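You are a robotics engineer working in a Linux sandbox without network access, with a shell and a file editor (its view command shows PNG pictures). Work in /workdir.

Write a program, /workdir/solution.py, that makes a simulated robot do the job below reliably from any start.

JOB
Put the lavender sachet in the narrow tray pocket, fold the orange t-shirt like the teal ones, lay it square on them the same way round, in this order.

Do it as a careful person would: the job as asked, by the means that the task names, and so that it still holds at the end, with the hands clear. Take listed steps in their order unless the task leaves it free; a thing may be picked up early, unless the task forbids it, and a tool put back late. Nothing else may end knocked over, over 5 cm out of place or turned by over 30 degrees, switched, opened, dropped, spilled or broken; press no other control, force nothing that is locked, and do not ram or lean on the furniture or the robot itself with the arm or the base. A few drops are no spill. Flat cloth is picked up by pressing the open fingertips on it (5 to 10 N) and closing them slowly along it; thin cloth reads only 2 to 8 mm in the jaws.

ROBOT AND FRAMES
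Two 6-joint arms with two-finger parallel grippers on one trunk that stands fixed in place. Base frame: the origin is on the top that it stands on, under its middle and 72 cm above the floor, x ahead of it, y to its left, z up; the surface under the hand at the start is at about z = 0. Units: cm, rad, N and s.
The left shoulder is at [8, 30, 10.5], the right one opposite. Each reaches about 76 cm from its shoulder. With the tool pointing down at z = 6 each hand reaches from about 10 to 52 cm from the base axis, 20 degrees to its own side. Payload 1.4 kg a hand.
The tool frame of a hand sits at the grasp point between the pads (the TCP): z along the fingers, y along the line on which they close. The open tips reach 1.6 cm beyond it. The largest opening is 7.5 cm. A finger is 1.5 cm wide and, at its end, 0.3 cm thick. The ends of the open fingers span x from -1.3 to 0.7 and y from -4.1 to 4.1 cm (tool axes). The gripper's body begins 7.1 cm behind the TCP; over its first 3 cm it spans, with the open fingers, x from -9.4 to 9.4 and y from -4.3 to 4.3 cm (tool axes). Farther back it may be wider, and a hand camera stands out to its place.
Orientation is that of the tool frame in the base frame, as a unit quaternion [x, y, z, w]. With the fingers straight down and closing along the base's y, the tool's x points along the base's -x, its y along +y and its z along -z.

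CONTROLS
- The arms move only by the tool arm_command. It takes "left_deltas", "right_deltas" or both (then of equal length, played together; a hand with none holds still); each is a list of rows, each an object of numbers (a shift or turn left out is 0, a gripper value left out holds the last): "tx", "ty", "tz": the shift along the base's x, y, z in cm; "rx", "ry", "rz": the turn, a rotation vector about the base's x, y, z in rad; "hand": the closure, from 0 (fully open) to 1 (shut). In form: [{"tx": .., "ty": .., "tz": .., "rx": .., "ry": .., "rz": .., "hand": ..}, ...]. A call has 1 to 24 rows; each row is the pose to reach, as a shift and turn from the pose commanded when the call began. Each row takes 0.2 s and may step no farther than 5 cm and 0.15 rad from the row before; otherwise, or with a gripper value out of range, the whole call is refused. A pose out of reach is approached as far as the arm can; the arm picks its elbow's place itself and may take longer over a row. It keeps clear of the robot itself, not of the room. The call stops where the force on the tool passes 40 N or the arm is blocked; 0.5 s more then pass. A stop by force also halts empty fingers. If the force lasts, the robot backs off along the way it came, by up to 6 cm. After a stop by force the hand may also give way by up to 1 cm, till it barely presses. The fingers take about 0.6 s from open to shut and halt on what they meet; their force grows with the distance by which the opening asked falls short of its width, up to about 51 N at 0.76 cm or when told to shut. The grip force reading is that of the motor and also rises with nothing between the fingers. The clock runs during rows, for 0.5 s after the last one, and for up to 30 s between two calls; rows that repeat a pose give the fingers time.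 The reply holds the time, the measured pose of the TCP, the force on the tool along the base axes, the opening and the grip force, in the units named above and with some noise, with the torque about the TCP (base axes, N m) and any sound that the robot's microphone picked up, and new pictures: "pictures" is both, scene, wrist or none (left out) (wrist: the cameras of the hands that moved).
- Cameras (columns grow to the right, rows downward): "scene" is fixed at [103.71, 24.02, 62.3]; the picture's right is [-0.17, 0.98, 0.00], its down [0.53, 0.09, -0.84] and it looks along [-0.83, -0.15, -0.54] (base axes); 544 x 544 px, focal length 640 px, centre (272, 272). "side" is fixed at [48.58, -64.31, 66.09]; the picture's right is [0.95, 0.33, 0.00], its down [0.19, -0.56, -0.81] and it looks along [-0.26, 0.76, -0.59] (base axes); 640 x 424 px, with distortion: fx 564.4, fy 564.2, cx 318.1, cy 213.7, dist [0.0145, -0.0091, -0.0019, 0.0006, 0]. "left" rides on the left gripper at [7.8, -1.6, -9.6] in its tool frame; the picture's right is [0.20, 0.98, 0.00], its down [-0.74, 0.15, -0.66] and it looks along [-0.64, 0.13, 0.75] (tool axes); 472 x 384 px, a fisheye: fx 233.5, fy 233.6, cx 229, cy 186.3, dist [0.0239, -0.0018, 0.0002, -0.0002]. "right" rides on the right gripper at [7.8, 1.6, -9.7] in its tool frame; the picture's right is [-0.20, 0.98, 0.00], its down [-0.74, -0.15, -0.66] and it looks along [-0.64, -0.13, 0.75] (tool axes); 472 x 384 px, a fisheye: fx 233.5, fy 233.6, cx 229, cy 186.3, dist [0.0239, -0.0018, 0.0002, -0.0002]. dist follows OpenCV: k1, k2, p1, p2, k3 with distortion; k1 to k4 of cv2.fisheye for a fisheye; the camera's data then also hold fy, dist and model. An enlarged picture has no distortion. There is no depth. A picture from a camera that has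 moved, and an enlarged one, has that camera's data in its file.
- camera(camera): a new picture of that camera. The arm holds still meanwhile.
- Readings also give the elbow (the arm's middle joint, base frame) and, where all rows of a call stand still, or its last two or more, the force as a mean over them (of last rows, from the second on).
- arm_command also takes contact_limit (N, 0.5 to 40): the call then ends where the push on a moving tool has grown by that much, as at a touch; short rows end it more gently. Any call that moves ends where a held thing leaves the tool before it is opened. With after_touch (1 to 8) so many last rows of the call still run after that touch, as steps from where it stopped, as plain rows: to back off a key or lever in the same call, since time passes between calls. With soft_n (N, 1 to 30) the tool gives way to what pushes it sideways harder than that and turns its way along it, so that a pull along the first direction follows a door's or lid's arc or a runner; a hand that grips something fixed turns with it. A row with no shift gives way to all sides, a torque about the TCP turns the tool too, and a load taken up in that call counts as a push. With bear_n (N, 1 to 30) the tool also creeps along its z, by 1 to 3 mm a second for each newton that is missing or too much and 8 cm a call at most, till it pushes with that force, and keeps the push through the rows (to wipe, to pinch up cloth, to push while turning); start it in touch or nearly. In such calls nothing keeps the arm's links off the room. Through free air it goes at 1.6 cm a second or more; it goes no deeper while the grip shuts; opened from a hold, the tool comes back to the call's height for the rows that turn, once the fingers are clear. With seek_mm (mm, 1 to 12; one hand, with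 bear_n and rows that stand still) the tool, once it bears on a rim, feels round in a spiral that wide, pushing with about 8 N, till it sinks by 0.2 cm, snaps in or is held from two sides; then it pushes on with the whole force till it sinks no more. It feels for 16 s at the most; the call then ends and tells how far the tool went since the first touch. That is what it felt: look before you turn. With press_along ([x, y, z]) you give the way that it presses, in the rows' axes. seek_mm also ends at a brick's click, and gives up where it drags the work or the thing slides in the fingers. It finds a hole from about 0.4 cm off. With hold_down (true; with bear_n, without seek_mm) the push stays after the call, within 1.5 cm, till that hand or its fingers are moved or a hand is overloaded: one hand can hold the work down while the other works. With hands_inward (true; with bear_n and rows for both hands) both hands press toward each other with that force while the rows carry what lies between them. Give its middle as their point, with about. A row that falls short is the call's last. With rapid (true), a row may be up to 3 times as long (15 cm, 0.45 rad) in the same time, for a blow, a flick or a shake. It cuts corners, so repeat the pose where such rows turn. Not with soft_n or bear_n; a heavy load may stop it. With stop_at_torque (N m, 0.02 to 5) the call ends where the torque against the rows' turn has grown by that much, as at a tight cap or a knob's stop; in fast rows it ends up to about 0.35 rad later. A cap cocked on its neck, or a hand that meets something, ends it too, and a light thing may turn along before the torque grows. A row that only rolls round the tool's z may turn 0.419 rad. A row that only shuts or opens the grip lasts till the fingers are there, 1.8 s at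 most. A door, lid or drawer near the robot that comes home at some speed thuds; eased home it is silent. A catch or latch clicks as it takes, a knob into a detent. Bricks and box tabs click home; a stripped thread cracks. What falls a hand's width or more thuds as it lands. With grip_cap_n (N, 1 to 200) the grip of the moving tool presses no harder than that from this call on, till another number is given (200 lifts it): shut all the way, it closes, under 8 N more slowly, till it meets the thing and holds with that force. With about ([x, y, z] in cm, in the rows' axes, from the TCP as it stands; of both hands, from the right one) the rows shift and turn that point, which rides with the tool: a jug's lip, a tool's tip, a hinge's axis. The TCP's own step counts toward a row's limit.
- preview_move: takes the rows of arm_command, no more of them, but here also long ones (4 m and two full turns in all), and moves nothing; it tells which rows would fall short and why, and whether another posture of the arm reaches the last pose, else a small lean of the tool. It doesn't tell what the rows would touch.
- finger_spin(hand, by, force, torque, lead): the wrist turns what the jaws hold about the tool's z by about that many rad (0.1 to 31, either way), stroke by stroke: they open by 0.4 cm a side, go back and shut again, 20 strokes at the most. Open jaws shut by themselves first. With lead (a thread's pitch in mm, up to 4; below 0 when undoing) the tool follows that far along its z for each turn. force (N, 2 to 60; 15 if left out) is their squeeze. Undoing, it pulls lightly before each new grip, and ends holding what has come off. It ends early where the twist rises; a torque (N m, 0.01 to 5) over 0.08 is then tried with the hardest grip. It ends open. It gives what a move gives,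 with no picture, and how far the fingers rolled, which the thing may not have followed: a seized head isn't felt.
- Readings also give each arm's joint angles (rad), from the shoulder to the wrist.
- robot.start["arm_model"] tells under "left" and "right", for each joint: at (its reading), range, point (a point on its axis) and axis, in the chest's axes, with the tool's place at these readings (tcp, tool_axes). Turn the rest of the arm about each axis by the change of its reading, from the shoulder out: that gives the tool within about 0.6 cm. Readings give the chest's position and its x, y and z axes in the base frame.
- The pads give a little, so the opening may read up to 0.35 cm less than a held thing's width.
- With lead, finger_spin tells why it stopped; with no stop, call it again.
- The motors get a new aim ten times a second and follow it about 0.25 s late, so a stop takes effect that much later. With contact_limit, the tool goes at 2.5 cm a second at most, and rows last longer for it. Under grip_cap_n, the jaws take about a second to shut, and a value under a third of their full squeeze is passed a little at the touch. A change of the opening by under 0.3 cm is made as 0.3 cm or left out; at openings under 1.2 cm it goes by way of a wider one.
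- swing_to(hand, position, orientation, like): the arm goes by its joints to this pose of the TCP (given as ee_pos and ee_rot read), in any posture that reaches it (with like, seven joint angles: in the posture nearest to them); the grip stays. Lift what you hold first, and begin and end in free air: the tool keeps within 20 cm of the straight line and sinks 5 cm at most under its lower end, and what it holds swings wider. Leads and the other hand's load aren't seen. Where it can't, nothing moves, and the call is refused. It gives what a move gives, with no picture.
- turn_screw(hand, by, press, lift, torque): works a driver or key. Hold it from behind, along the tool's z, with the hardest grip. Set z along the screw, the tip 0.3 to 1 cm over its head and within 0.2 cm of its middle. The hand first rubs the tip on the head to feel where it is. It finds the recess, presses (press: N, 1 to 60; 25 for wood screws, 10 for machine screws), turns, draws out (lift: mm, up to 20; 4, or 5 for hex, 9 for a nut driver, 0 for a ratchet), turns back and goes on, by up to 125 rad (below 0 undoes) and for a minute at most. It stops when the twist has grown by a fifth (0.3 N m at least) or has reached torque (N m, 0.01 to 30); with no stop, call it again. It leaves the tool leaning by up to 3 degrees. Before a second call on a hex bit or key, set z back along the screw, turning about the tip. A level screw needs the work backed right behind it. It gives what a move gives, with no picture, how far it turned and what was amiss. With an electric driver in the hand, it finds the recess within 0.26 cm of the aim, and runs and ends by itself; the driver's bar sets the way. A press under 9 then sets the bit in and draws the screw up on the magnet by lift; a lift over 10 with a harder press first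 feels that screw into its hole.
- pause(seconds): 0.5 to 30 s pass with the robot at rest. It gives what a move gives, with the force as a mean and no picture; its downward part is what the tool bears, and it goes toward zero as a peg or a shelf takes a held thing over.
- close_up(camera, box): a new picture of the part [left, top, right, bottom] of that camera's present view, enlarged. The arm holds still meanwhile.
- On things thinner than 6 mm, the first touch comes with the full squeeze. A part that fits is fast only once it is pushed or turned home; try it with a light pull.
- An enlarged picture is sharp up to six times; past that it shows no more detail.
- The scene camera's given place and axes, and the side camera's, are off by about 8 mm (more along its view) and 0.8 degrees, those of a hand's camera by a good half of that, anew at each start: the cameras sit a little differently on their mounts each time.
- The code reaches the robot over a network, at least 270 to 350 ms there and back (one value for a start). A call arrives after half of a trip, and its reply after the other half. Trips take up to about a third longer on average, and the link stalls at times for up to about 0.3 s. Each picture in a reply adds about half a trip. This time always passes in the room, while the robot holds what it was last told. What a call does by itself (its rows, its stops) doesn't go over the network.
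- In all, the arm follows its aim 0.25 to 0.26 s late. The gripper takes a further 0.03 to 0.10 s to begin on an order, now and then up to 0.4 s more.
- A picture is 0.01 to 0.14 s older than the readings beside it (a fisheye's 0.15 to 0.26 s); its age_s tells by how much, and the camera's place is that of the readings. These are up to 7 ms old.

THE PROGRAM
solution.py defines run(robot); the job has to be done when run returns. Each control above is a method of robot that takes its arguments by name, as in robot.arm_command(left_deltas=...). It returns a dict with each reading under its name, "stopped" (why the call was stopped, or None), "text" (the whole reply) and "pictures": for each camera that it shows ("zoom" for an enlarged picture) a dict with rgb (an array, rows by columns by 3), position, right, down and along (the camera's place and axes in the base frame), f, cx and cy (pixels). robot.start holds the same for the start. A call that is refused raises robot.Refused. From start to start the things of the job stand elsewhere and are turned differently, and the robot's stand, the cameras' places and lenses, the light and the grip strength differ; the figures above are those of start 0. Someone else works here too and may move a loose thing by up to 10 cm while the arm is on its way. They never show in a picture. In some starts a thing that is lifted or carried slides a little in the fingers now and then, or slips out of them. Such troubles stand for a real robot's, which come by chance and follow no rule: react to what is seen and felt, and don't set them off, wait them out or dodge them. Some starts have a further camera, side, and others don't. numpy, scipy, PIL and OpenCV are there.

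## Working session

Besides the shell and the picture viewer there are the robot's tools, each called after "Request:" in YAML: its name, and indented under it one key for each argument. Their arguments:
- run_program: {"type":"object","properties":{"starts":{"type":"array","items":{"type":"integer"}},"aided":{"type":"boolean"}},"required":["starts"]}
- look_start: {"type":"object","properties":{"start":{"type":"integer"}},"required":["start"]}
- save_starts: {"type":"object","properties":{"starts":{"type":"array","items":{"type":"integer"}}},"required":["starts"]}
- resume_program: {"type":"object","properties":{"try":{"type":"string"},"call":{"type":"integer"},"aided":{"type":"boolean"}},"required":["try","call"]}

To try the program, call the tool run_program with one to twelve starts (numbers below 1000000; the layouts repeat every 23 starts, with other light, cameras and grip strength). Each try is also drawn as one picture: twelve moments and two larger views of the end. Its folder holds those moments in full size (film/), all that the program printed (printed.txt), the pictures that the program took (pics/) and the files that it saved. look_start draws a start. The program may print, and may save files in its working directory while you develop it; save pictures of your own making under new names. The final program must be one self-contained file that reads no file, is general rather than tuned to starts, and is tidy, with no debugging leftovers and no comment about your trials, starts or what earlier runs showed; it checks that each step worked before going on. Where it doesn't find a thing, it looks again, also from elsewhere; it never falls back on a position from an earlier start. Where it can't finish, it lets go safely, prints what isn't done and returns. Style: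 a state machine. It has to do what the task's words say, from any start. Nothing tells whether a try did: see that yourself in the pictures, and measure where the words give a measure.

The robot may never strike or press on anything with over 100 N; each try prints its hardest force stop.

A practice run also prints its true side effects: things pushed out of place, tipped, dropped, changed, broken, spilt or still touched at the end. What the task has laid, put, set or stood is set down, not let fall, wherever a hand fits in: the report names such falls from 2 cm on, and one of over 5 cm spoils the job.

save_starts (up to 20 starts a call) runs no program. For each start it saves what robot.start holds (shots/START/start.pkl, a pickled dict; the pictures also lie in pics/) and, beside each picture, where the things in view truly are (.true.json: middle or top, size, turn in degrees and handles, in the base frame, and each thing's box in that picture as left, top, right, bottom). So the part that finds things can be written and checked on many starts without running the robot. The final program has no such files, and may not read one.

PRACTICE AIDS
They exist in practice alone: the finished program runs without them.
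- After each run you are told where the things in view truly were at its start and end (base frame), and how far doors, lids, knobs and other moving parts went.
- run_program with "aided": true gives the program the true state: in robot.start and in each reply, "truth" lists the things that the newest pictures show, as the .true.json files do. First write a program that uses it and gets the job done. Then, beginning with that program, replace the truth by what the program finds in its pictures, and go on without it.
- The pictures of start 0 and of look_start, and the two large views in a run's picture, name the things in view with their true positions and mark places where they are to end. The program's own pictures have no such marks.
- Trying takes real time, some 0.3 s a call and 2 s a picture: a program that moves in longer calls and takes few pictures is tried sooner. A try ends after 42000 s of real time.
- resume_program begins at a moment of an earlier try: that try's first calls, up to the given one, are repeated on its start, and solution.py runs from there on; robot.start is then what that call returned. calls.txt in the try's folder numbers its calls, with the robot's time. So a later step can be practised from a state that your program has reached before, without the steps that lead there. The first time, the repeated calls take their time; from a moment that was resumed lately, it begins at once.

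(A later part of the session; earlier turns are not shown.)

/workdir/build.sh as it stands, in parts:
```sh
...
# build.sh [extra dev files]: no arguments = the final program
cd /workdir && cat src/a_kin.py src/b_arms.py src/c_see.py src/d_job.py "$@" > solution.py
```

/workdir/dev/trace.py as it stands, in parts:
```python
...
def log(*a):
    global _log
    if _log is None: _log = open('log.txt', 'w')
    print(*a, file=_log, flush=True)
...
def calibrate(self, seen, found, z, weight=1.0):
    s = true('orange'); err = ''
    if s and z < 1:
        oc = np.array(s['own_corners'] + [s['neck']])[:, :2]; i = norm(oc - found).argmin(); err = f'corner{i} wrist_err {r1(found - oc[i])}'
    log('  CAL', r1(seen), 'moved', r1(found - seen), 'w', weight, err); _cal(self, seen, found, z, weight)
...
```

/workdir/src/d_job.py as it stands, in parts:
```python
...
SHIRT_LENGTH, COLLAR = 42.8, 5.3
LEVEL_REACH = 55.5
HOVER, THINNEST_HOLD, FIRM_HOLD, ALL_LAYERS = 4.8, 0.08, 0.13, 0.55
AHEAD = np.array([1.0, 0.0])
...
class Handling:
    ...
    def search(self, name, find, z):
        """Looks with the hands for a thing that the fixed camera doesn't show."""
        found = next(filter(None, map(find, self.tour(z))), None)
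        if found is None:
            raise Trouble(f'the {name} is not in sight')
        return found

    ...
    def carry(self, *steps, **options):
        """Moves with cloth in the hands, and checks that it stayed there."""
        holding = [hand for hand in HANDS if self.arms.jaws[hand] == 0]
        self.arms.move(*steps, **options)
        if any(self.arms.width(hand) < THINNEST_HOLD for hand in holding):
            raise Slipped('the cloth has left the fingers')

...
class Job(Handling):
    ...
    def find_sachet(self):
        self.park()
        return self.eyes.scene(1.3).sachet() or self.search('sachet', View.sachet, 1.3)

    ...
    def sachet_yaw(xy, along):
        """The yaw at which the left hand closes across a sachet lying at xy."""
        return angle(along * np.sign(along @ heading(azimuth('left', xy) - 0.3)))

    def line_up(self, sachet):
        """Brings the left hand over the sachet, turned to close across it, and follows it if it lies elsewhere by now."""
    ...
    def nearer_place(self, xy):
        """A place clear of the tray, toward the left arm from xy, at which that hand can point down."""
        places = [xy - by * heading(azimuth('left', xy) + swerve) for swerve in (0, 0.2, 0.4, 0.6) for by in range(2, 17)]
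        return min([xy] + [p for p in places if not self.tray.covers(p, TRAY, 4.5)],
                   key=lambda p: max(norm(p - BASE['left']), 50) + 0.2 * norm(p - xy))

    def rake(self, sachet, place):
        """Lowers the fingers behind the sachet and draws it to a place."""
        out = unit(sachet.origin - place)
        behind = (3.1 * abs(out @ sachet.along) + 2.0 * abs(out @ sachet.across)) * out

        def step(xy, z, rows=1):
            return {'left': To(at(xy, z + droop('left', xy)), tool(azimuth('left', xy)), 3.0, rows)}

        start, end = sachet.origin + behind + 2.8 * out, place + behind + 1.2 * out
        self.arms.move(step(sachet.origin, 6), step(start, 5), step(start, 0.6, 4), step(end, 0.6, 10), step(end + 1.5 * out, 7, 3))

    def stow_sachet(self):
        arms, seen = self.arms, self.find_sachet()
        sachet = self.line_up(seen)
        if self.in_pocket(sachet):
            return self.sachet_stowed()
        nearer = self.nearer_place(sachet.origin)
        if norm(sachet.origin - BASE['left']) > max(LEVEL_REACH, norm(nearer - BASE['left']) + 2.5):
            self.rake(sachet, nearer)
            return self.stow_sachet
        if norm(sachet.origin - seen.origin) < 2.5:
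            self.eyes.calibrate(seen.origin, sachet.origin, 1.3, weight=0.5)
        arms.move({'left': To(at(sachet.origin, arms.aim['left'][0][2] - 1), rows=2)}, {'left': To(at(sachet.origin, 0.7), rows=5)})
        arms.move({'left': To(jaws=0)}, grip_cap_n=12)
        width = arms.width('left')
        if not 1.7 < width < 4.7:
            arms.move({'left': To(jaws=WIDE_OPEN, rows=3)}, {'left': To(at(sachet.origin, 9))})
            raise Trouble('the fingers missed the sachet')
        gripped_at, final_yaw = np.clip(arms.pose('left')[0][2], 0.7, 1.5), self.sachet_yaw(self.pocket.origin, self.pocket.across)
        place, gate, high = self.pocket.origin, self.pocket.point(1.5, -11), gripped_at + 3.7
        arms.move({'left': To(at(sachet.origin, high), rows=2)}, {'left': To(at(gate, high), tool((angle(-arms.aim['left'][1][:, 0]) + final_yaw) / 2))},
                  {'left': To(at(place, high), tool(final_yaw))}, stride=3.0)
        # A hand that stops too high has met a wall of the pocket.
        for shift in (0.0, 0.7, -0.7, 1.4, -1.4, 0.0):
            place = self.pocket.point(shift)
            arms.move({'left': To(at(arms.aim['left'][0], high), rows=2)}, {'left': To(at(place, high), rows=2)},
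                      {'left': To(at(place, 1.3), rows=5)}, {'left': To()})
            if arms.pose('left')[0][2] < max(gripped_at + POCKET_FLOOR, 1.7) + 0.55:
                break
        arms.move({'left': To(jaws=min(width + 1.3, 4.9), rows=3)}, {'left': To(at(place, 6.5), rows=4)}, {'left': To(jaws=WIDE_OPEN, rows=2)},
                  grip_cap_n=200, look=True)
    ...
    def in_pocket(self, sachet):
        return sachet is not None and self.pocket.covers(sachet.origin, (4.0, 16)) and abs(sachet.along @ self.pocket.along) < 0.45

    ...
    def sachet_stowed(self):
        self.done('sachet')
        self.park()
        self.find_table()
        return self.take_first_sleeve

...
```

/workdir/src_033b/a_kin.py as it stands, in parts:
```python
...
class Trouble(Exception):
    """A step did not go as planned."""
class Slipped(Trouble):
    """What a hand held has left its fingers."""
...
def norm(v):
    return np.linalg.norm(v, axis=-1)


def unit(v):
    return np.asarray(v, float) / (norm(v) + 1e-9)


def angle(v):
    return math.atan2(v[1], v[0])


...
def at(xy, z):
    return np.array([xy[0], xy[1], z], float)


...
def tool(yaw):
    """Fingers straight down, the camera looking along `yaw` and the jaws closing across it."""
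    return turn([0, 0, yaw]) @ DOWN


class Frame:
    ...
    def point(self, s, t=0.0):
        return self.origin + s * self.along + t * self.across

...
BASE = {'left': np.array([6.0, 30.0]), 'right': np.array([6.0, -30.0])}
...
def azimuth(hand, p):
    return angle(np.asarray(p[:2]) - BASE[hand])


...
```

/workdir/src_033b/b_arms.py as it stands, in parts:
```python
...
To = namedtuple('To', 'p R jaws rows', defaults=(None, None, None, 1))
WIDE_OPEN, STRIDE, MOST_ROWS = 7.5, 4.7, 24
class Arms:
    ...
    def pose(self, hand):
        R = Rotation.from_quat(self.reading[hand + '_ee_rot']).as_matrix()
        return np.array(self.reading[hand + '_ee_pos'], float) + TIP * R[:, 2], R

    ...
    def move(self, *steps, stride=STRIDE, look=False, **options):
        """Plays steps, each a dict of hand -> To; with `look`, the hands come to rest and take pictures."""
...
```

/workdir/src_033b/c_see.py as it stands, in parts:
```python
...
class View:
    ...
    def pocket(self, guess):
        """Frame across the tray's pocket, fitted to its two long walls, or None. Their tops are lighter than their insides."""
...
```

```bash
cd /workdir; for n in 378 391 392 393 394 395 396 397 399 402 405 407; do echo "== $n"; grep -E "SACHET|RAKE|PLACED|STOWED|TROUBLE|FAULT" runs/034_start$n/log.txt | cut -c1-130; done; echo; grep -v PIC runs/034_start392/log.txt | sed -n 18,75p | cut -c1-150
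```

```text
== 378
  SACHET ([53.1, 7.5, 1.1], 98.0, 0, 52.2)
  STOWED [50.1, 24.1, 1.7] 84.0 0
== 391
  SACHET ([51.0, 12.0, 1.1], 100.0, 0, 48.5)
  PLACED [57.3, 3.7] edge 60.6
  SACHET ([58.3, 3.5, 1.1], -118.0, 0, 58.6)
  RAKE [58.5, 4.8] -> [50.4, 8.7] true [58.3, 3.5, 1.1] -118.0
  SACHET ([52.9, 4.9, 1.1], -81.0, 0, 53.2)
  STOWED [46.8, 30.1, 1.7] -91.0 0
== 392
  SACHET ([50.2, 17.1, 1.1], 96.0, 0, 46.0)
  PLACED [57.1, 1.2] edge 60.4
  SACHET ([57.3, 0.5, 1.1], 102.0, 0, 59.2)
  RAKE [56.4, 2.3] -> [49.4, 6.1] true [57.3, 0.5, 1.1] 102.0
  SACHET ([55.0, 1.7, 1.1], 99.0, 0, 56.6)
TROUBLE stow_sachet the fingers missed the sachet
  SACHET ([56.6, 1.8, 1.1], 97.0, 0, 57.9)
  RAKE [55.7, 3.0] -> [49.5, 6.4] true [56.6, 1.8, 1.1] 97.0
  SACHET ([54.3, 3.0, 1.1], 92.0, 0, 55.3)
TROUBLE stow_sachet the fingers missed the sachet
  SACHET ([56.5, 2.8, 1.1], 87.0, 0, 57.4)
  RAKE [55.7, 4.1] -> [50.4, 6.9] true [56.5, 2.8, 1.1] 87.0
  SACHET ([52.9, 4.7, 1.1], 66.0, 0, 53.3)
== 393
  SACHET ([51.3, 0.7, 1.1], 85.0, 0, 53.9)
  PLACED [55.9, -0.6] edge 60.8
  SACHET ([55.3, -0.6, 1.1], 149.0, 0, 58.0)
  RAKE [55.6, -1.2] -> [48.0, 3.6] true [55.3, -0.6, 1.1] 149.0
  SACHET ([49.0, 3.2, 1.1], 149.0, 0, 50.7)
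  STOWED [47.4, 21.0, 1.7] 91.0 0
== 394
  SACHET ([48.7, 11.8, 1.1], 84.0, 0, 46.4)
  PLACED [57.7, 3.9] edge 61.0
  SACHET ([58.0, 4.3, 1.1], -161.0, 0, 58.0)
  STOWED [47.0, 30.8, 1.7] 98.0 0
== 395
  SACHET ([48.6, 10.5, 1.1], 80.0, 0, 46.9)
  PLACED [57.3, 5.0] edge 60.6
  SACHET ([57.2, 5.1, 1.1], 78.0, 0, 56.9)
  RAKE [57.1, 5.9] -> [50.8, 8.9] true [57.2, 5.1, 1.1] 78.0
  SACHET ([52.3, 7.8, 1.1], 66.0, 0, 51.3)
  STOWED [46.4, 31.2, 1.7] 89.0 0
== 396
  SACHET ([53.4, 8.0, 1.1], 92.0, 0, 52.3)
  PLACED [61.9, 4.1] edge 65.2
  SACHET ([61.7, 3.7, 1.1], 88.0, 0, 61.6)
  RAKE [61.6, 4.5] -> [51.6, 9.1] true [61.7, 3.7, 1.1] 88.0
  SACHET ([53.6, 8.2, 1.1], 64.0, 0, 52.4)
  STOWED [50.1, 25.7, 1.7] 87.0 0
== 397
  SACHET ([50.8, 12.0, 1.1], 87.0, 0, 48.3)
  PLACED [57.8, 1.7] edge 61.2
  SACHET ([58.1, 0.9, 1.1], 126.0, 0, 59.7)
  RAKE [56.5, 3.1] -> [49.4, 6.8] true [58.1, 0.9, 1.1] 126.0
  SACHET ([55.6, 2.3, 1.1], 125.0, 0, 56.8)
  STOWED [45.8, 27.4, 1.7] 84.0 0
== 399
  SACHET ([49.2, 10.2, 1.1], 106.0, 0, 47.5)
  PLACED [53.7, 0.8] edge 57.0
  SACHET ([53.8, 1.9, 1.1], -139.0, 0, 55.4)
  STOWED [46.9, 30.9, 1.7] 90.0 0
== 402
  SACHET ([51.2, 10.9, 1.1], 106.0, 0, 49.1)
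  PLACED [58.1, 5.1] edge 61.4
  SACHET ([58.7, 6.0, 1.1], -116.0, 0, 57.9)
  RAKE [59.0, 6.4] -> [51.7, 9.6] true [58.7, 6.0, 1.1] -116.0
  SACHET ([52.5, 8.5, 1.1], -111.0, 0, 51.2)
  STOWED [45.8, 29.5, 1.7] -93.0 0
== 405
  SACHET ([48.5, 13.9, 1.1], 78.0, 0, 45.4)
  PLACED [57.7, 13.2] edge 61.0
  SACHET ([57.3, 13.0, 1.1], -108.0, 0, 54.0)
  STOWED [44.8, 35.4, 1.7] -87.0 0
== 407
  SACHET ([53.4, 6.6, 1.1], 94.0, 0, 52.9)
  PLACED [62.6, -0.9] edge 66.0
  SACHET ([63.8, -1.5, 1.1], -137.0, 0, 65.8)
  RAKE [63.2, 0.2] -> [48.8, 4.3] true [63.8, -1.5, 1.1] -137.0
  SACHET ([51.3, 4.1, 1.1], -148.0, 0, 52.2)
  FAULT stopped in row 16 (left hand): the held thing left the tool; the commanded pose is now the measured one | time_s: 83.6 lef
TROUBLE stow_sachet stopped in row 16 (left hand): the held thing left the tool; the commanded pose is now the measured one
  SACHET ([53.8, 16.0, 3.2], 116.0, 27, 49.8)
  STOWED [51.8, 24.2, 1.7] 93.0 0

[29.5 real 10] n9 gap23.3 l cmd[57.1, 1.2, 8.0] at[57.1, 1.4, 6.8] Fz-0.8 w6.02 left
  PLACED [57.1, 1.2] edge 60.4
STATE stow_sachet frame None
  SACHET ([57.3, 0.5, 1.1], 102.0, 0, 59.2)
[32.5 real 7] n9 gap24.3 l cmd[26.0, 25.7, 19.0] at[26.6, 25.4, 18.9] Fz3.0 w6.02 r cmd[26.0, -26.3, 19.0] at[26.2, -26.2, 18.9] Fz-0.7 w7.5 
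[36.8 real 10] n14 gap22.4 l cmd[56.7, 0.3, 5.4] at[56.8, 0.6, 6.3] Fz2.5 w7.5 left
[38.9 real 6] n5 gap23.3 l cmd[56.2, 1.9, 5.4] at[56.3, 2.0, 5.2] Fz1.4 w7.5 left
  RAKE [56.4, 2.3] -> [49.4, 6.1] true [57.3, 0.5, 1.1] 102.0
[45.0 real 16] n24 gap23.7 l cmd[54.0, 3.6, 3.7] at[53.9, 3.6, 2.7] Fz-0.5 w2.99 
[46.4 real 3] n2 gap26.7 l cmd[54.9, 3.1, 8.0] at[54.7, 3.3, 6.8] Fz-2.6 w2.99 
STATE stow_sachet frame None
  SACHET ([55.0, 1.7, 1.1], 99.0, 0, 56.6)
[49.1 real 6] n9 gap27.7 l cmd[26.0, 25.7, 19.0] at[26.9, 25.3, 18.7] Fz0.4 w2.99 r cmd[26.0, -26.3, 19.0] at[26.1, -26.2, 18.9] Fz-0.4 w7.5 
[53.3 real 9] n14 gap22.1 l cmd[54.3, 1.6, 5.4] at[54.5, 1.9, 5.8] Fz1.6 w7.46 left
  CAL [54.3, 1.6] moved [-0.1, 1.4] w 0.5 
[55.9 real 6] n7 gap22.7 l cmd[54.1, 2.9, 0.7] at[53.9, 3.0, 1.2] Fz4.4 w7.46 
[61.9 real 17] n1 gap23.7 l cmd[54.1, 2.9, 0.7] at[54.8, 2.7, 1.9] Fz-0.5 w0.0 
[64.4 real 6] n5 gap23.2 l cmd[54.1, 2.9, 9.0] at[53.8, 3.1, 8.7] Fz-4.1 w7.5 
TROUBLE stow_sachet the fingers missed the sachet
[67.3 real 7] n10 gap24.4 l cmd[26.0, 25.7, 19.0] at[26.3, 26.0, 19.2] Fz0.5 w7.5 r cmd[26.0, -26.3, 19.0] at[26.1, -26.2, 18.9] Fz-0.4 w7.5 
STATE stow_sachet frame None
  SACHET ([56.6, 1.8, 1.1], 97.0, 0, 57.9)
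[71.6 real 10] n14 gap23.0 l cmd[55.9, 2.0, 5.4] at[56.0, 2.3, 6.0] Fz1.4 w7.5 left
  RAKE [55.7, 3.0] -> [49.5, 6.4] true [56.6, 1.8, 1.1] 97.0
[77.6 real 15] n24 gap23.4 l cmd[54.0, 4.0, 3.7] at[54.0, 4.0, 2.5] Fz-1.8 w2.99 
[78.8 real 4] n2 gap26.9 l cmd[54.9, 3.5, 8.0] at[54.7, 3.6, 7.3] Fz3.0 w2.99 
STATE stow_sachet frame None
  SACHET ([54.3, 3.0, 1.1], 92.0, 0, 55.3)
[81.5 real 6] n9 gap27.9 l cmd[26.0, 25.7, 19.0] at[26.5, 25.6, 19.4] Fz1.1 w2.99 r cmd[26.0, -26.3, 19.0] at[26.1, -26.2, 18.9] Fz1.5 w7.5 
[85.9 real 11] n15 gap22.7 l cmd[53.7, 3.3, 5.4] at[53.8, 3.6, 6.0] Fz1.9 w7.5 left
  CAL [53.7, 3.3] moved [-0.1, 0.9] w 0.5 
[88.4 real 5] n7 gap23.1 l cmd[53.6, 4.2, 0.7] at[53.5, 4.1, 1.2] Fz4.8 w7.5 
[94.2 real 16] n1 gap23.8 l cmd[53.6, 4.2, 0.7] at[54.0, 3.9, 1.6] Fz1.5 w0.0 
[96.8 real 6] n5 gap23.4 l cmd[53.6, 4.2, 9.0] at[53.9, 4.1, 9.7] Fz-2.3 w7.5 
TROUBLE stow_sachet the fingers missed the sachet
[100.0 real 7] n11 gap24.5 l cmd[26.0, 25.7, 19.0] at[26.3, 25.7, 18.9] Fz3.4 w7.5 r cmd[26.0, -26.3, 19.0] at[26.1, -26.3, 18.9] Fz1.0 w7.5 
STATE stow_sachet frame None
  SACHET ([56.5, 2.8, 1.1], 87.0, 0, 57.4)
[104.7 real 10] n16 gap23.3 l cmd[55.7, 3.3, 5.4] at[55.8, 3.7, 5.6] Fz1.7 w7.5 left
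  RAKE [55.7, 4.1] -> [50.4, 6.9] true [56.5, 2.8, 1.1] 87.0
[110.6 real 14] n24 gap23.7 l cmd[55.0, 4.5, 1.6] at[56.3, 3.7, 2.1] Fz1.7 w3.01 
[112.4 real 5] n4 gap27.8 l cmd[55.6, 4.1, 8.0] at[55.5, 4.2, 6.8] Fz-1.9 w3.01 
STATE stow_sachet frame None
  SACHET ([52.9, 4.7, 1.1], 66.0, 0, 53.3)
[115.1 real 6] n9 gap28.6 l cmd[26.0, 25.7, 19.0] at[26.3, 25.8, 19.0] Fz2.6 w3.01 r cmd[26.0, -26.3, 19.0] at[26.1, -26.3, 18.9] Fz0.7 w7.5 
[120.2 real 11] n18 gap22.9 l cmd[52.1, 5.2, 5.4] at[52.3, 5.6, 6.0] Fz1.2 w7.5 left
  CAL [52.1, 5.2] moved [0.4, 0.5] w 0.5 
[122.8 real 6] n7 gap23.2 l cmd[52.5, 5.7, 0.7] at[52.6, 5.6, 1.6] Fz2.8 w7.5 
[128.7 real 16] n1 gap23.9 l cmd[52.5, 5.7, 0.7] at[52.7, 5.7, 1.6] Fz1.9 w2.41 
[132.1 real 9] n13 gap23.5 l cmd[44.2, 34.4, 5.2] at[44.4, 34.4, 4.9] Fz0.3 w0.0 
STOP
END [{"name": "lavender sachet", "centre": [53.3, 4.5, 1.1], "size": [6.2, 4.0, 2.2], "yaw": 65.0, "tilt": 0, "foot_top_z": [0.0, 2.2]}, {"name": "nar
TEAL moved [0.0, 0.0, 0.0] 0.0
VERDICT s [0.6, 20.3, 22.1, 3.9] t [-47.7, -58.0, -52.7, -39.4] top 11.1 neck [2.5, -49.5, 0.5] own [[18.8, -47.7, 0.1], [11.9, -50.0, 0.1], [4.2, -41
```

```bash
cd /workdir && python - <<'E'
import glob,re,math,numpy as np
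rows=[]
for d in sorted(glob.glob('runs/02[7-9]_start*')+glob.glob('runs/03[0-4]_start*')):
    try: L=open(d+'/log.txt').read().splitlines()
    except: continue
    for i,l in enumerate(L):
        m=re.match(r'\[.*?\] n1 gap\S+ l cmd(\[.*?\]) at(\[.*?\]) Fz(\S+) w(\S+)',l)
        if m and eval(m[1])[2]==0.7:
            c,a=eval(m[1]),eval(m[2]); p=re.search(r'at(\[.*?\]) Fz(\S+)',L[i-1])
            rows.append((math.hypot(c[0]-6,c[1]-30),d[5:],eval(p[1])[2],float(p[2]),a[2],float(m[4])))
rows.sort()
print(len(rows), 'r<50:', sum(r[0]<50 for r in rows), 'min w', min(r[5] for r in rows if r[0]<50))
for r in rows:
    if r[0]>=51.5 or r[5]<3: print('r%.1f %s z%.1f F%.1f -> z%.1f w%.2f'%r)
E
```

```text
111 r<50: 61 min w 3.92
r51.6 034_start402 z1.6 F3.1 -> z1.0 w4.20
r51.7 034_start407 z1.0 F4.3 -> z0.8 w4.29
r51.7 034_start394 z1.1 F6.3 -> z0.9 w4.21
r51.8 034_start378 z1.1 F3.7 -> z1.0 w4.26
r51.8 027_start5 z1.3 F4.0 -> z1.1 w4.22
r51.9 028_start5 z1.6 F2.4 -> z1.6 w4.06
r51.9 029_start5 z1.3 F2.4 -> z1.1 w4.22
r51.9 031_start332 z1.2 F6.0 -> z0.9 w4.28
r51.9 027_start10 z1.0 F4.6 -> z0.8 w4.26
r52.0 033_start373 z1.4 F2.9 -> z1.4 w4.19
r52.0 027_start16 z1.0 F3.5 -> z1.0 w4.22
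r52.0 034_start407 z1.3 F5.3 -> z1.2 w4.41
r52.0 032_start361 z1.0 F4.4 -> z0.9 w4.54
r52.1 034_start396 z1.6 F2.3 -> z1.3 w4.21
r52.1 027_start21 z1.4 F4.5 -> z1.2 w4.21
r52.2 034_start396 z1.2 F2.2 -> z1.1 w4.15
r52.3 030_start320 z1.5 F6.0 -> z1.3 w4.25
r52.3 031_start327 z1.1 F4.3 -> z0.9 w4.36
r52.4 028_start21 z1.4 F4.6 -> z1.2 w4.21
r52.5 034_start391 z1.7 F2.2 -> z1.3 w4.14
r52.5 034_start392 z1.6 F2.8 -> z1.6 w2.41
r52.8 032_start366 z1.5 F3.6 -> z1.2 w4.28
r53.1 030_start321 z1.6 F7.0 -> z1.4 w4.29
r53.1 027_start114 z1.6 F6.2 -> z1.4 w4.25
r53.2 030_start308 z1.2 F5.1 -> z1.1 w4.26
r53.2 028_start114 z1.6 F2.2 -> z1.3 w4.45
r53.5 028_start9 z1.3 F5.1 -> z1.1 w4.26
r53.5 029_start9 z1.3 F5.3 -> z1.0 w4.26
r53.5 032_start354 z1.3 F4.3 -> z1.0 w4.30
r53.8 034_start405 z1.1 F3.4 -> z1.1 w4.25
r54.1 027_start2 z1.6 F5.4 -> z1.5 w4.24
r54.1 034_start392 z1.2 F4.8 -> z1.6 w0.00
r54.2 028_start2 z1.7 F5.7 -> z1.4 w4.34
r54.3 029_start2 z1.6 F5.6 -> z1.2 w4.32
r54.4 030_start301 z1.8 F6.3 -> z1.4 w4.37
r54.4 034_start397 z0.8 F2.9 -> z0.8 w4.18
r54.5 034_start393 z1.7 F6.8 -> z1.4 w4.29
r54.5 032_start347 z1.6 F6.7 -> z1.4 w4.29
r54.8 028_start7 z0.7 F2.5 -> z0.5 w4.16
r55.2 034_start392 z1.2 F4.4 -> z1.9 w0.00
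r55.4 034_start399 z1.7 F6.9 -> z1.4 w4.37
r60.8 033_start378 z2.0 F6.8 -> z2.4 w0.00
r62.6 033_start378 z2.3 F7.1 -> z2.0 w0.00
```

```bash
cd /workdir && python - <<'E'
p='src/d_job.py'; s=open(p).read()
old=s[s.index('    def rake(self, sachet, place):'):s.index("        # A hand that stops too high")]
new='''    def rake(self, sachet, place):
        """Lowers the fingers behind the sachet and draws it to a place."""
        out = unit(sachet.origin - place)
        behind = (3.1 * abs(out @ sachet.along) + 2.0 * abs(out @ sachet.across)) * out

        def step(xy, z, rows=1):
            return {'left': To(at(xy, z), tool(azimuth('left', xy)), 3.0, rows)}

        start, end = sachet.origin + behind + 2.8 * out, place + behind + 0.8 * out
        self.arms.move(step(sachet.origin, 7), step(start, 6), step(start, 0.3, 5), step(end, 0.0, 10), step(end + 2 * out, 8, 3))

    def stow_sachet(self):
        """Takes the sachet across its width and sets it down in the pocket. After a miss, the fingers reach lower."""
        arms, seen, misses = self.arms, self.find_sachet(), min(self.troubles[self.stow_sachet], 2)
        sachet = self.line_up(seen)
        if self.in_pocket(sachet):
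            return self.sachet_stowed()
        nearer = self.nearer_place(sachet.origin)
        if norm(sachet.origin - BASE['left']) > max(LEVEL_REACH - 2 * misses, norm(nearer - BASE['left']) + 2.5):
            self.rake(sachet, nearer)
            return self.stow_sachet
        if norm(sachet.origin - seen.origin) < 2.5:
            self.eyes.calibrate(seen.origin, sachet.origin, 1.3, weight=0.5)
        low = 0.7 - 1.5 * max(abs(arms.aim['left'][1][2, 1]) - 0.15, 0) - 0.4 * misses
        arms.move({'left': To(at(sachet.origin, arms.aim['left'][0][2] - 1), rows=2)}, {'left': To(at(sachet.origin, low), rows=5)})
        arms.move({'left': To(jaws=0)}, grip_cap_n=12)
        width = arms.width('left')
        if not 3.2 < width < 4.8:
            arms.move({'left': To(jaws=WIDE_OPEN, rows=3)}, {'left': To(at(sachet.origin, 9))})
            raise Trouble('the fingers missed the sachet')
        gripped_at, final_yaw = np.clip(arms.pose('left')[0][2], 0.7, 1.5), self.sachet_yaw(self.pocket.origin, self.pocket.across)
        place, gate, high = self.pocket.origin, self.pocket.point(1.5, -11), gripped_at + 3.7
        self.carry({'left': To(at(sachet.origin, high), rows=2)}, {'left': To(at(gate, high), tool((angle(-arms.aim['left'][1][:, 0]) + final_yaw) / 2))},
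                   {'left': To(at(place, high), tool(final_yaw))}, stride=3.0)
'''
s=s.replace(old,new)
s=s.replace("LEVEL_REACH = 55.5\n","LEVEL_REACH = 55.0\n")
s=s.replace('''"""Moves with cloth in the hands, and checks that it stayed there."""''','''"""Moves with something in the hands, and checks that it stayed there."""''')
s=s.replace("raise Slipped('the cloth has left the fingers')","raise Slipped('the fingers have lost their hold')")
open(p,'w').write(s)
E
grep -h "w[0-9.]* $" /dev/null; python - <<'E'
import glob,re,math
# all sachet grip widths ever, to see whether the window 3.2..4.8 is safe
W=[]
for d in sorted(glob.glob('/workdir/runs/0[123]*_start*')):
    try: L=open(d+'/log.txt').read().splitlines()
    except: continue
    for i,l in enumerate(L):
        m=re.match(r'\[.*?\] n1 gap\S+ l cmd(\[.*?\]) at(\[.*?\]) Fz(\S+) w(\S+)',l)
        if m and eval(m[1])[2]<1.0 and 0<float(m[4])<6: W.append((float(m[4]),d[14:]))
W.sort(); print(len(W), W[:12], W[-5:])
E
./build.sh dev/trace.py dev/v034.py
```

```text
Traceback (most recent call last):
  File "<stdin>", line 9, in <module>
  File "<string>", line 1
    [51.  12.   0.6]
     ^^^^^^^^
SyntaxError: invalid syntax. Perhaps you forgot a comma?
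```

```bash
cd /workdir && python - <<'E'
import glob,re,math
W=[]
for d in sorted(glob.glob('/workdir/runs/0[123]*_start*')):
    try: L=open(d+'/log.txt').read().splitlines()
    except: continue
    for i,l in enumerate(L):
        m=re.match(r'\[.*?\] n1 gap\S+ l cmd(\[.*?,.*?\]) at(\[.*?\]) Fz(\S+) w(\S+)',l)
        if m and float(m[4])>1 and float(m[4])<6 and eval(m[1])[2]<1.0: W.append((float(m[4]),d[14:]))
W.sort(); print(len(W), W[:12], W[-5:])
E
```

```text
225 [(2.18, '016_start16'), (2.18, '016_start16'), (2.18, '016_start16'), (2.19, '016_start16'), (2.21, '016_start16'), (2.21, '016_start16'), (2.23, '016_start16'), (2.23, '016_start16'), (2.24, '016_start16'), (2.41, '034_start392'), (2.51, '023_start6'), (2.81, '017_start16')] [(4.45, '024_start114'), (4.45, '026_start114'), (4.45, '028_start114'), (4.54, '032_start361'), (4.56, '034_start407')]
```

Request:
run_program:
  starts: [391,392,393,395,396,397,402,407,415,419,420,430]
  aided: true

```text
start 391: the program ran to its end; ended at 78 s after 29 calls; force stops 0; side effects: none; picture: runs/035_start391/film.png
truly, at the start (base frame, cm): lavender sachet middle [51.0, 12.0, 1.1], turned 100.0 degrees; narrow tray pocket top [47.3, 30.2, 0.6], turned 91.0 degrees; orange t-shirt middle [28.8, -18.3, 3.2], its own corners (two of the hem, then the upper outer ends) [[36.7, -18.8, 0.1], [29.4, -18.7, 0.1], [25.1, -7.9, 0.1], [33.3, -26.6, 0.1]], the middle of its top edge [20.7, -15.1, 0.5], 21% lying open; folded teal t-shirt middle [30.9, 29.8, 3.7], turned 91.0 degrees; laundry tray middle [34.1, 30.0, 1.2], turned 91.0 degrees; folded teal t-shirt middle [30.6, 30.1, 1.6], turned 90.0 degrees
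truly, at the end (base frame, cm): lavender sachet middle [46.8, 31.0, 1.7], turned -91.0 degrees; narrow tray pocket top [47.3, 30.2, 0.6], turned 91.0 degrees; orange t-shirt middle [28.8, -18.3, 3.2], its own corners (two of the hem, then the upper outer ends) [[36.7, -18.8, 0.1], [29.4, -18.7, 0.1], [25.1, -7.9, 0.1], [33.3, -26.6, 0.1]], the middle of its top edge [20.7, -15.1, 0.5], 21% lying open; laundry tray middle [34.1, 30.0, 1.2], turned 91.0 degrees; folded teal t-shirt middle [30.9, 29.8, 3.7], turned 91.0 degrees; folded teal t-shirt middle [30.6, 30.1, 1.6], turned 90.0 degrees
stowed 78.1
time limit

start 392: the program ran to its end; ended at 70 s after 26 calls; force stops 0; side effects: none; picture: runs/035_start392/film.png
truly, at the start (base frame, cm): lavender sachet middle [50.2, 17.1, 1.1], turned 96.0 degrees; narrow tray pocket top [44.6, 34.4, 0.6], turned 84.0 degrees; orange t-shirt middle [34.2, -14.9, 3.2], its own corners (two of the hem, then the upper outer ends) [[42.0, -13.5, 0.1], [34.9, -15.1, 0.1], [28.2, -5.6, 0.1], [40.5, -21.9, 0.1]], the middle of its top edge [25.6, -13.6, 0.5], 21% lying open; laundry tray middle [31.4, 35.8, 1.2], turned 84.0 degrees; folded teal t-shirt middle [28.3, 35.9, 3.7], turned 84.0 degrees; folded teal t-shirt middle [28.2, 36.8, 1.6], turned 83.0 degrees
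truly, at the end (base frame, cm): lavender sachet middle [44.3, 34.5, 1.7], turned 83.0 degrees; narrow tray pocket top [44.6, 34.4, 0.6], turned 84.0 degrees; orange t-shirt middle [34.2, -14.9, 3.2], its own corners (two of the hem, then the upper outer ends) [[42.0, -13.5, 0.1], [34.9, -15.1, 0.1], [28.2, -5.6, 0.1], [40.5, -21.9, 0.1]], the middle of its top edge [25.6, -13.6, 0.5], 21% lying open; laundry tray middle [31.4, 35.8, 1.2], turned 84.0 degrees; folded teal t-shirt middle [28.3, 35.9, 3.7], turned 84.0 degrees; folded teal t-shirt middle [28.2, 36.8, 1.6], turned 83.0 degrees; bowl bottom middle [42.7, 33.3, -32.2], turned 90.0 degrees; blue lamp tank middle [41.2, 45.0, -33.4], turned 90.0 degrees; rubber ring middle [42.7, 25.2, -34.8], turned 90.0 degrees
stowed 69.9
time limit

start 393: the program ran to its end; ended at 56 s after 21 calls; force stops 0; side effects: none; picture: runs/035_start393/film.png
truly, at the start (base frame, cm): lavender sachet middle [51.3, 0.7, 1.1], turned 85.0 degrees; narrow tray pocket top [47.5, 21.4, 0.6], turned 92.0 degrees; orange t-shirt middle [36.3, -31.3, 3.2], its own corners (two of the hem, then the upper outer ends) [[44.1, -29.8, 0.1], [37.0, -31.5, 0.1], [30.1, -22.1, 0.1], [42.8, -38.2, 0.1]], the middle of its top edge [27.7, -30.1, 0.5], 20% lying open; folded teal t-shirt middle [31.2, 20.6, 3.7], turned 92.0 degrees; laundry tray middle [34.3, 20.9, 1.2], turned 92.0 degrees; folded teal t-shirt middle [30.7, 20.9, 1.6], turned 91.0 degrees
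truly, at the end (base frame, cm): lavender sachet middle [47.3, 21.2, 1.7], turned 92.0 degrees; narrow tray pocket top [47.5, 21.3, 0.6], turned 92.0 degrees; orange t-shirt middle [36.3, -31.3, 3.2], its own corners (two of the hem, then the upper outer ends) [[44.1, -29.8, 0.1], [37.0, -31.5, 0.1], [30.1, -22.1, 0.1], [42.8, -38.2, 0.1]], the middle of its top edge [27.7, -30.1, 0.5], 20% lying open; laundry tray middle [34.2, 20.9, 1.2], turned 92.0 degrees; folded teal t-shirt middle [31.1, 20.6, 3.7], turned 92.0 degrees; folded teal t-shirt middle [30.6, 20.9, 1.6], turned 91.0 degrees
stowed 55.9
time limit

start 395: the program ran to its end; ended at 71 s after 26 calls; force stops 0; side effects: none; picture: runs/035_start395/film.png
truly, at the start (base frame, cm): lavender sachet middle [48.6, 10.5, 1.1], turned 80.0 degrees; narrow tray pocket top [46.8, 30.7, 0.6], turned 91.0 degrees; orange t-shirt middle [31.5, -18.8, 3.2], its own corners (two of the hem, then the upper outer ends) [[38.9, -21.7, 0.1], [32.0, -19.4, 0.1], [31.2, -7.8, 0.1], [33.3, -28.1, 0.1]], the middle of its top edge [24.9, -13.2, 0.5], 21% lying open; folded teal t-shirt middle [30.5, 30.1, 3.7], turned 92.0 degrees; laundry tray middle [33.6, 30.4, 1.2], turned 91.0 degrees; folded teal t-shirt middle [30.0, 30.4, 1.6], turned 91.0 degrees
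truly, at the end (base frame, cm): lavender sachet middle [46.6, 31.1, 1.7], turned 91.0 degrees; narrow tray pocket top [46.8, 30.7, 0.6], turned 91.0 degrees; orange t-shirt middle [31.5, -18.8, 3.2], its own corners (two of the hem, then the upper outer ends) [[38.9, -21.7, 0.1], [32.0, -19.4, 0.1], [31.2, -7.8, 0.1], [33.3, -28.1, 0.1]], the middle of its top edge [24.9, -13.2, 0.5], 21% lying open; laundry tray middle [33.6, 30.4, 1.2], turned 91.0 degrees; folded teal t-shirt middle [30.4, 30.1, 3.7], turned 92.0 degrees; folded teal t-shirt middle [30.0, 30.4, 1.6], turned 91.0 degrees; bowl bottom middle [42.7, 28.3, -32.2], turned 90.0 degrees
stowed 70.6
time limit

start 396: the program ran to its end; ended at 74 s after 27 calls; force stops 0; side effects: none; picture: runs/035_start396/film.png
truly, at the start (base frame, cm): lavender sachet middle [53.4, 8.0, 1.1], turned 92.0 degrees; narrow tray pocket top [49.7, 25.5, 0.6], turned 87.0 degrees; orange t-shirt middle [36.6, -24.0, 3.2], its own corners (two of the hem, then the upper outer ends) [[44.5, -24.0, 0.1], [37.2, -24.4, 0.1], [32.1, -13.9, 0.1], [41.7, -32.0, 0.1]], the middle of its top edge [28.3, -21.3, 0.5], 21% lying open; folded teal t-shirt middle [33.4, 26.1, 3.7], turned 88.0 degrees; laundry tray middle [36.5, 26.2, 1.2], turned 87.0 degrees; folded teal t-shirt middle [33.2, 26.7, 1.6], turned 87.0 degrees
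truly, at the end (base frame, cm): lavender sachet middle [49.4, 26.0, 1.7], turned 88.0 degrees; narrow tray pocket top [49.7, 25.5, 0.6], turned 87.0 degrees; orange t-shirt middle [36.6, -24.0, 3.2], its own corners (two of the hem, then the upper outer ends) [[44.5, -24.0, 0.1], [37.2, -24.4, 0.1], [32.1, -13.9, 0.1], [41.7, -32.0, 0.1]], the middle of its top edge [28.3, -21.3, 0.5], 21% lying open; laundry tray middle [36.5, 26.2, 1.2], turned 87.0 degrees; folded teal t-shirt middle [33.4, 26.1, 3.7], turned 88.0 degrees; folded teal t-shirt middle [33.2, 26.7, 1.6], turned 87.0 degrees
stowed 73.6
time limit

start 397: the program ran to its end; ended at 69 s after 26 calls; force stops 0; side effects: none; picture: runs/035_start397/film.png
truly, at the start (base frame, cm): lavender sachet middle [50.8, 12.0, 1.1], turned 87.0 degrees; narrow tray pocket top [46.4, 30.0, 0.6], turned 89.0 degrees; orange t-shirt middle [30.8, -14.8, 3.2], its own corners (two of the hem, then the upper outer ends) [[38.7, -15.8, 0.1], [31.4, -15.2, 0.1], [27.8, -4.2, 0.1], [34.8, -23.3, 0.1]], the middle of its top edge [23.0, -11.0, 0.5], 20% lying open; folded teal t-shirt middle [30.0, 30.0, 3.7], turned 90.0 degrees; laundry tray middle [33.1, 30.2, 1.2], turned 89.0 degrees; folded teal t-shirt middle [29.8, 30.5, 1.6], turned 89.0 degrees; bulb guard middle [35.7, -33.3, -32.5], turned 90.0 degrees
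truly, at the end (base frame, cm): lavender sachet middle [45.9, 29.3, 1.7], turned 87.0 degrees; narrow tray pocket top [46.4, 30.0, 0.6], turned 89.0 degrees; orange t-shirt middle [30.8, -14.8, 3.2], its own corners (two of the hem, then the upper outer ends) [[38.7, -15.8, 0.1], [31.4, -15.2, 0.1], [27.8, -4.2, 0.1], [34.8, -23.3, 0.1]], the middle of its top edge [23.0, -11.0, 0.5], 20% lying open; laundry tray middle [33.1, 30.2, 1.2], turned 89.0 degrees; folded teal t-shirt middle [30.0, 30.0, 3.7], turned 90.0 degrees; folded teal t-shirt middle [29.8, 30.5, 1.6], turned 89.0 degrees; bowl bottom middle [42.7, 28.3, -32.2], turned 90.0 degrees; blue lamp tank middle [41.2, 40.0, -33.4], turned 90.0 degrees; cone disc middle [34.6, 28.3, -34.2], turned 90.0 degrees; rubber ring middle [42.7, 20.2, -34.8], turned 90.0 degrees; cone disc middle [34.6, 20.2, -34.2], turned 90.0 degrees
stowed 68.3
time limit

start 402: the program ran to its end; ended at 69 s after 25 calls; force stops 0; side effects: none; picture: runs/035_start402/film.png
truly, at the start (base frame, cm): lavender sachet middle [51.2, 10.9, 1.1], turned 106.0 degrees; narrow tray pocket top [45.9, 29.4, 0.6], turned 89.0 degrees; orange t-shirt middle [39.3, -13.7, 3.2], its own corners (two of the hem, then the upper outer ends) [[47.2, -13.0, 0.1], [40.0, -14.1, 0.1], [34.0, -4.1, 0.1], [45.2, -21.2, 0.1]], the middle of its top edge [30.9, -11.8, 0.5], 20% lying open; folded teal t-shirt middle [29.5, 29.5, 3.7], turned 89.0 degrees; laundry tray middle [32.7, 29.7, 1.2], turned 89.0 degrees; folded teal t-shirt middle [29.3, 30.0, 1.6], turned 88.0 degrees
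truly, at the end (base frame, cm): lavender sachet middle [45.6, 29.4, 1.7], turned -94.0 degrees; narrow tray pocket top [45.9, 29.4, 0.6], turned 89.0 degrees; orange t-shirt middle [39.3, -13.7, 3.2], its own corners (two of the hem, then the upper outer ends) [[47.2, -13.0, 0.1], [40.0, -14.1, 0.1], [34.0, -4.1, 0.1], [45.2, -21.2, 0.1]], the middle of its top edge [30.9, -11.8, 0.5], 20% lying open; laundry tray middle [32.7, 29.7, 1.2], turned 89.0 degrees; folded teal t-shirt middle [29.5, 29.5, 3.7], turned 89.0 degrees; folded teal t-shirt middle [29.3, 30.0, 1.6], turned 88.0 degrees
stowed 68.3
time limit

start 407: the program ran to its end; ended at 90 s after 31 calls; force stops 0; side effects: none; picture: runs/035_start407/film.png
truly, at the start (base frame, cm): lavender sachet middle [53.4, 6.6, 1.1], turned 94.0 degrees; narrow tray pocket top [52.3, 24.0, 0.6], turned 90.0 degrees; orange t-shirt middle [32.4, -23.5, 3.2], its own corners (two of the hem, then the upper outer ends) [[39.7, -20.4, 0.1], [33.2, -23.6, 0.1], [24.5, -15.8, 0.1], [40.2, -28.9, 0.1]], the middle of its top edge [23.8, -24.1, 0.5], 21% lying open; folded teal t-shirt middle [35.9, 23.8, 3.7], turned 90.0 degrees; folded teal t-shirt middle [35.6, 24.2, 1.6], turned 89.0 degrees; laundry tray middle [39.0, 24.0, 1.2], turned 90.0 degrees
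truly, at the end (base frame, cm): lavender sachet middle [52.2, 22.6, 1.7], turned 99.0 degrees; narrow tray pocket top [52.2, 24.0, 0.6], turned 90.0 degrees; orange t-shirt middle [32.4, -23.5, 3.2], its own corners (two of the hem, then the upper outer ends) [[39.7, -20.4, 0.1], [33.2, -23.6, 0.1], [24.5, -15.8, 0.1], [40.2, -28.9, 0.1]], the middle of its top edge [23.8, -24.1, 0.5], 21% lying open; laundry tray middle [38.9, 24.0, 1.2], turned 90.0 degrees; folded teal t-shirt middle [35.8, 23.8, 3.7], turned 90.0 degrees; folded teal t-shirt middle [35.5, 24.2, 1.6], turned 89.0 degrees
stowed 90.0
time limit

start 415: the program ran to its end; ended at 68 s after 26 calls; force stops 0; side effects: none; picture: runs/035_start415/film.png
truly, at the start (base frame, cm): lavender sachet middle [50.2, 17.1, 1.1], turned 96.0 degrees; narrow tray pocket top [44.6, 34.4, 0.6], turned 84.0 degrees; orange t-shirt middle [34.2, -14.9, 3.2], its own corners (two of the hem, then the upper outer ends) [[42.0, -13.5, 0.1], [34.9, -15.1, 0.1], [28.2, -5.6, 0.1], [40.5, -21.9, 0.1]], the middle of its top edge [25.6, -13.6, 0.5], 21% lying open; laundry tray middle [31.4, 35.8, 1.2], turned 84.0 degrees; folded teal t-shirt middle [28.3, 35.9, 3.7], turned 84.0 degrees; folded teal t-shirt middle [28.2, 36.8, 1.6], turned 83.0 degrees
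truly, at the end (base frame, cm): lavender sachet middle [44.4, 33.6, 1.7], turned 82.0 degrees; narrow tray pocket top [44.6, 34.4, 0.6], turned 84.0 degrees; orange t-shirt middle [34.2, -14.9, 3.2], its own corners (two of the hem, then the upper outer ends) [[42.0, -13.5, 0.1], [34.9, -15.1, 0.1], [28.2, -5.6, 0.1], [40.5, -21.9, 0.1]], the middle of its top edge [25.6, -13.6, 0.5], 21% lying open; laundry tray middle [31.4, 35.8, 1.2], turned 84.0 degrees; folded teal t-shirt middle [28.3, 35.9, 3.7], turned 84.0 degrees; folded teal t-shirt middle [28.1, 36.8, 1.6], turned 83.0 degrees
stowed 68.2
time limit

start 419: the program ran to its end; ended at 68 s after 25 calls; force stops 0; side effects: none; picture: runs/035_start419/film.png
truly, at the start (base frame, cm): lavender sachet middle [53.4, 8.0, 1.1], turned 92.0 degrees; narrow tray pocket top [49.7, 25.5, 0.6], turned 87.0 degrees; orange t-shirt middle [36.6, -24.0, 3.2], its own corners (two of the hem, then the upper outer ends) [[44.5, -24.0, 0.1], [37.2, -24.4, 0.1], [32.1, -13.9, 0.1], [41.7, -32.0, 0.1]], the middle of its top edge [28.3, -21.3, 0.5], 21% lying open; folded teal t-shirt middle [33.4, 26.1, 3.7], turned 88.0 degrees; laundry tray middle [36.5, 26.2, 1.2], turned 87.0 degrees; folded teal t-shirt middle [33.2, 26.7, 1.6], turned 87.0 degrees
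truly, at the end (base frame, cm): lavender sachet middle [49.9, 25.7, 1.7], turned 88.0 degrees; narrow tray pocket top [49.8, 25.5, 0.6], turned 87.0 degrees; orange t-shirt middle [36.6, -24.0, 3.2], its own corners (two of the hem, then the upper outer ends) [[44.5, -24.0, 0.1], [37.2, -24.4, 0.1], [32.1, -13.9, 0.1], [41.7, -32.0, 0.1]], the middle of its top edge [28.3, -21.3, 0.5], 21% lying open; laundry tray middle [36.6, 26.2, 1.2], turned 87.0 degrees; folded teal t-shirt middle [33.5, 26.1, 3.7], turned 88.0 degrees; folded teal t-shirt middle [33.2, 26.7, 1.6], turned 87.0 degrees
stowed 67.4
time limit

start 420: the program ran to its end; ended at 69 s after 26 calls; force stops 0; side effects: none; picture: runs/035_start420/film.png
truly, at the start (base frame, cm): lavender sachet middle [50.8, 12.0, 1.1], turned 87.0 degrees; narrow tray pocket top [46.4, 30.0, 0.6], turned 89.0 degrees; orange t-shirt middle [30.8, -14.8, 3.2], its own corners (two of the hem, then the upper outer ends) [[38.7, -15.8, 0.1], [31.4, -15.2, 0.1], [27.8, -4.2, 0.1], [34.8, -23.3, 0.1]], the middle of its top edge [23.0, -11.0, 0.5], 20% lying open; folded teal t-shirt middle [30.0, 30.0, 3.7], turned 90.0 degrees; laundry tray middle [33.1, 30.2, 1.2], turned 89.0 degrees; folded teal t-shirt middle [29.8, 30.5, 1.6], turned 89.0 degrees
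truly, at the end (base frame, cm): lavender sachet middle [46.0, 29.1, 1.7], turned 87.0 degrees; narrow tray pocket top [46.4, 30.0, 0.6], turned 89.0 degrees; orange t-shirt middle [30.8, -14.8, 3.2], its own corners (two of the hem, then the upper outer ends) [[38.7, -15.8, 0.1], [31.4, -15.2, 0.1], [27.8, -4.2, 0.1], [34.8, -23.3, 0.1]], the middle of its top edge [23.0, -11.0, 0.5], 20% lying open; laundry tray middle [33.1, 30.2, 1.2], turned 89.0 degrees; folded teal t-shirt middle [30.0, 30.0, 3.7], turned 90.0 degrees; folded teal t-shirt middle [29.8, 30.5, 1.6], turned 89.0 degrees; bowl bottom middle [42.7, 28.3, -32.2], turned 90.0 degrees; rubber ring middle [42.7, 20.2, -34.8], turned 90.0 degrees
stowed 68.4
time limit

start 430: the program ran to its end; ended at 74 s after 26 calls; force stops 0; side effects: none; picture: runs/035_start430/film.png
truly, at the start (base frame, cm): lavender sachet middle [53.4, 6.6, 1.1], turned 94.0 degrees; narrow tray pocket top [52.3, 24.0, 0.6], turned 90.0 degrees; orange t-shirt middle [32.4, -23.5, 3.2], its own corners (two of the hem, then the upper outer ends) [[39.7, -20.4, 0.1], [33.2, -23.6, 0.1], [24.5, -15.8, 0.1], [40.2, -28.9, 0.1]], the middle of its top edge [23.8, -24.1, 0.5], 21% lying open; folded teal t-shirt middle [35.9, 23.8, 3.7], turned 90.0 degrees; folded teal t-shirt middle [35.6, 24.2, 1.6], turned 89.0 degrees; laundry tray middle [39.0, 24.0, 1.2], turned 90.0 degrees
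truly, at the end (base frame, cm): lavender sachet middle [51.9, 23.6, 1.7], turned -88.0 degrees; narrow tray pocket top [52.3, 24.0, 0.6], turned 90.0 degrees; orange t-shirt middle [32.4, -23.5, 3.2], its own corners (two of the hem, then the upper outer ends) [[39.7, -20.4, 0.1], [33.2, -23.6, 0.1], [24.5, -15.8, 0.1], [40.2, -28.9, 0.1]], the middle of its top edge [23.8, -24.1, 0.5], 21% lying open; laundry tray middle [39.0, 24.0, 1.2], turned 90.0 degrees; folded teal t-shirt middle [35.9, 23.8, 3.7], turned 90.0 degrees; folded teal t-shirt middle [35.6, 24.2, 1.6], turned 89.0 degrees
stowed 73.6
time limit
```

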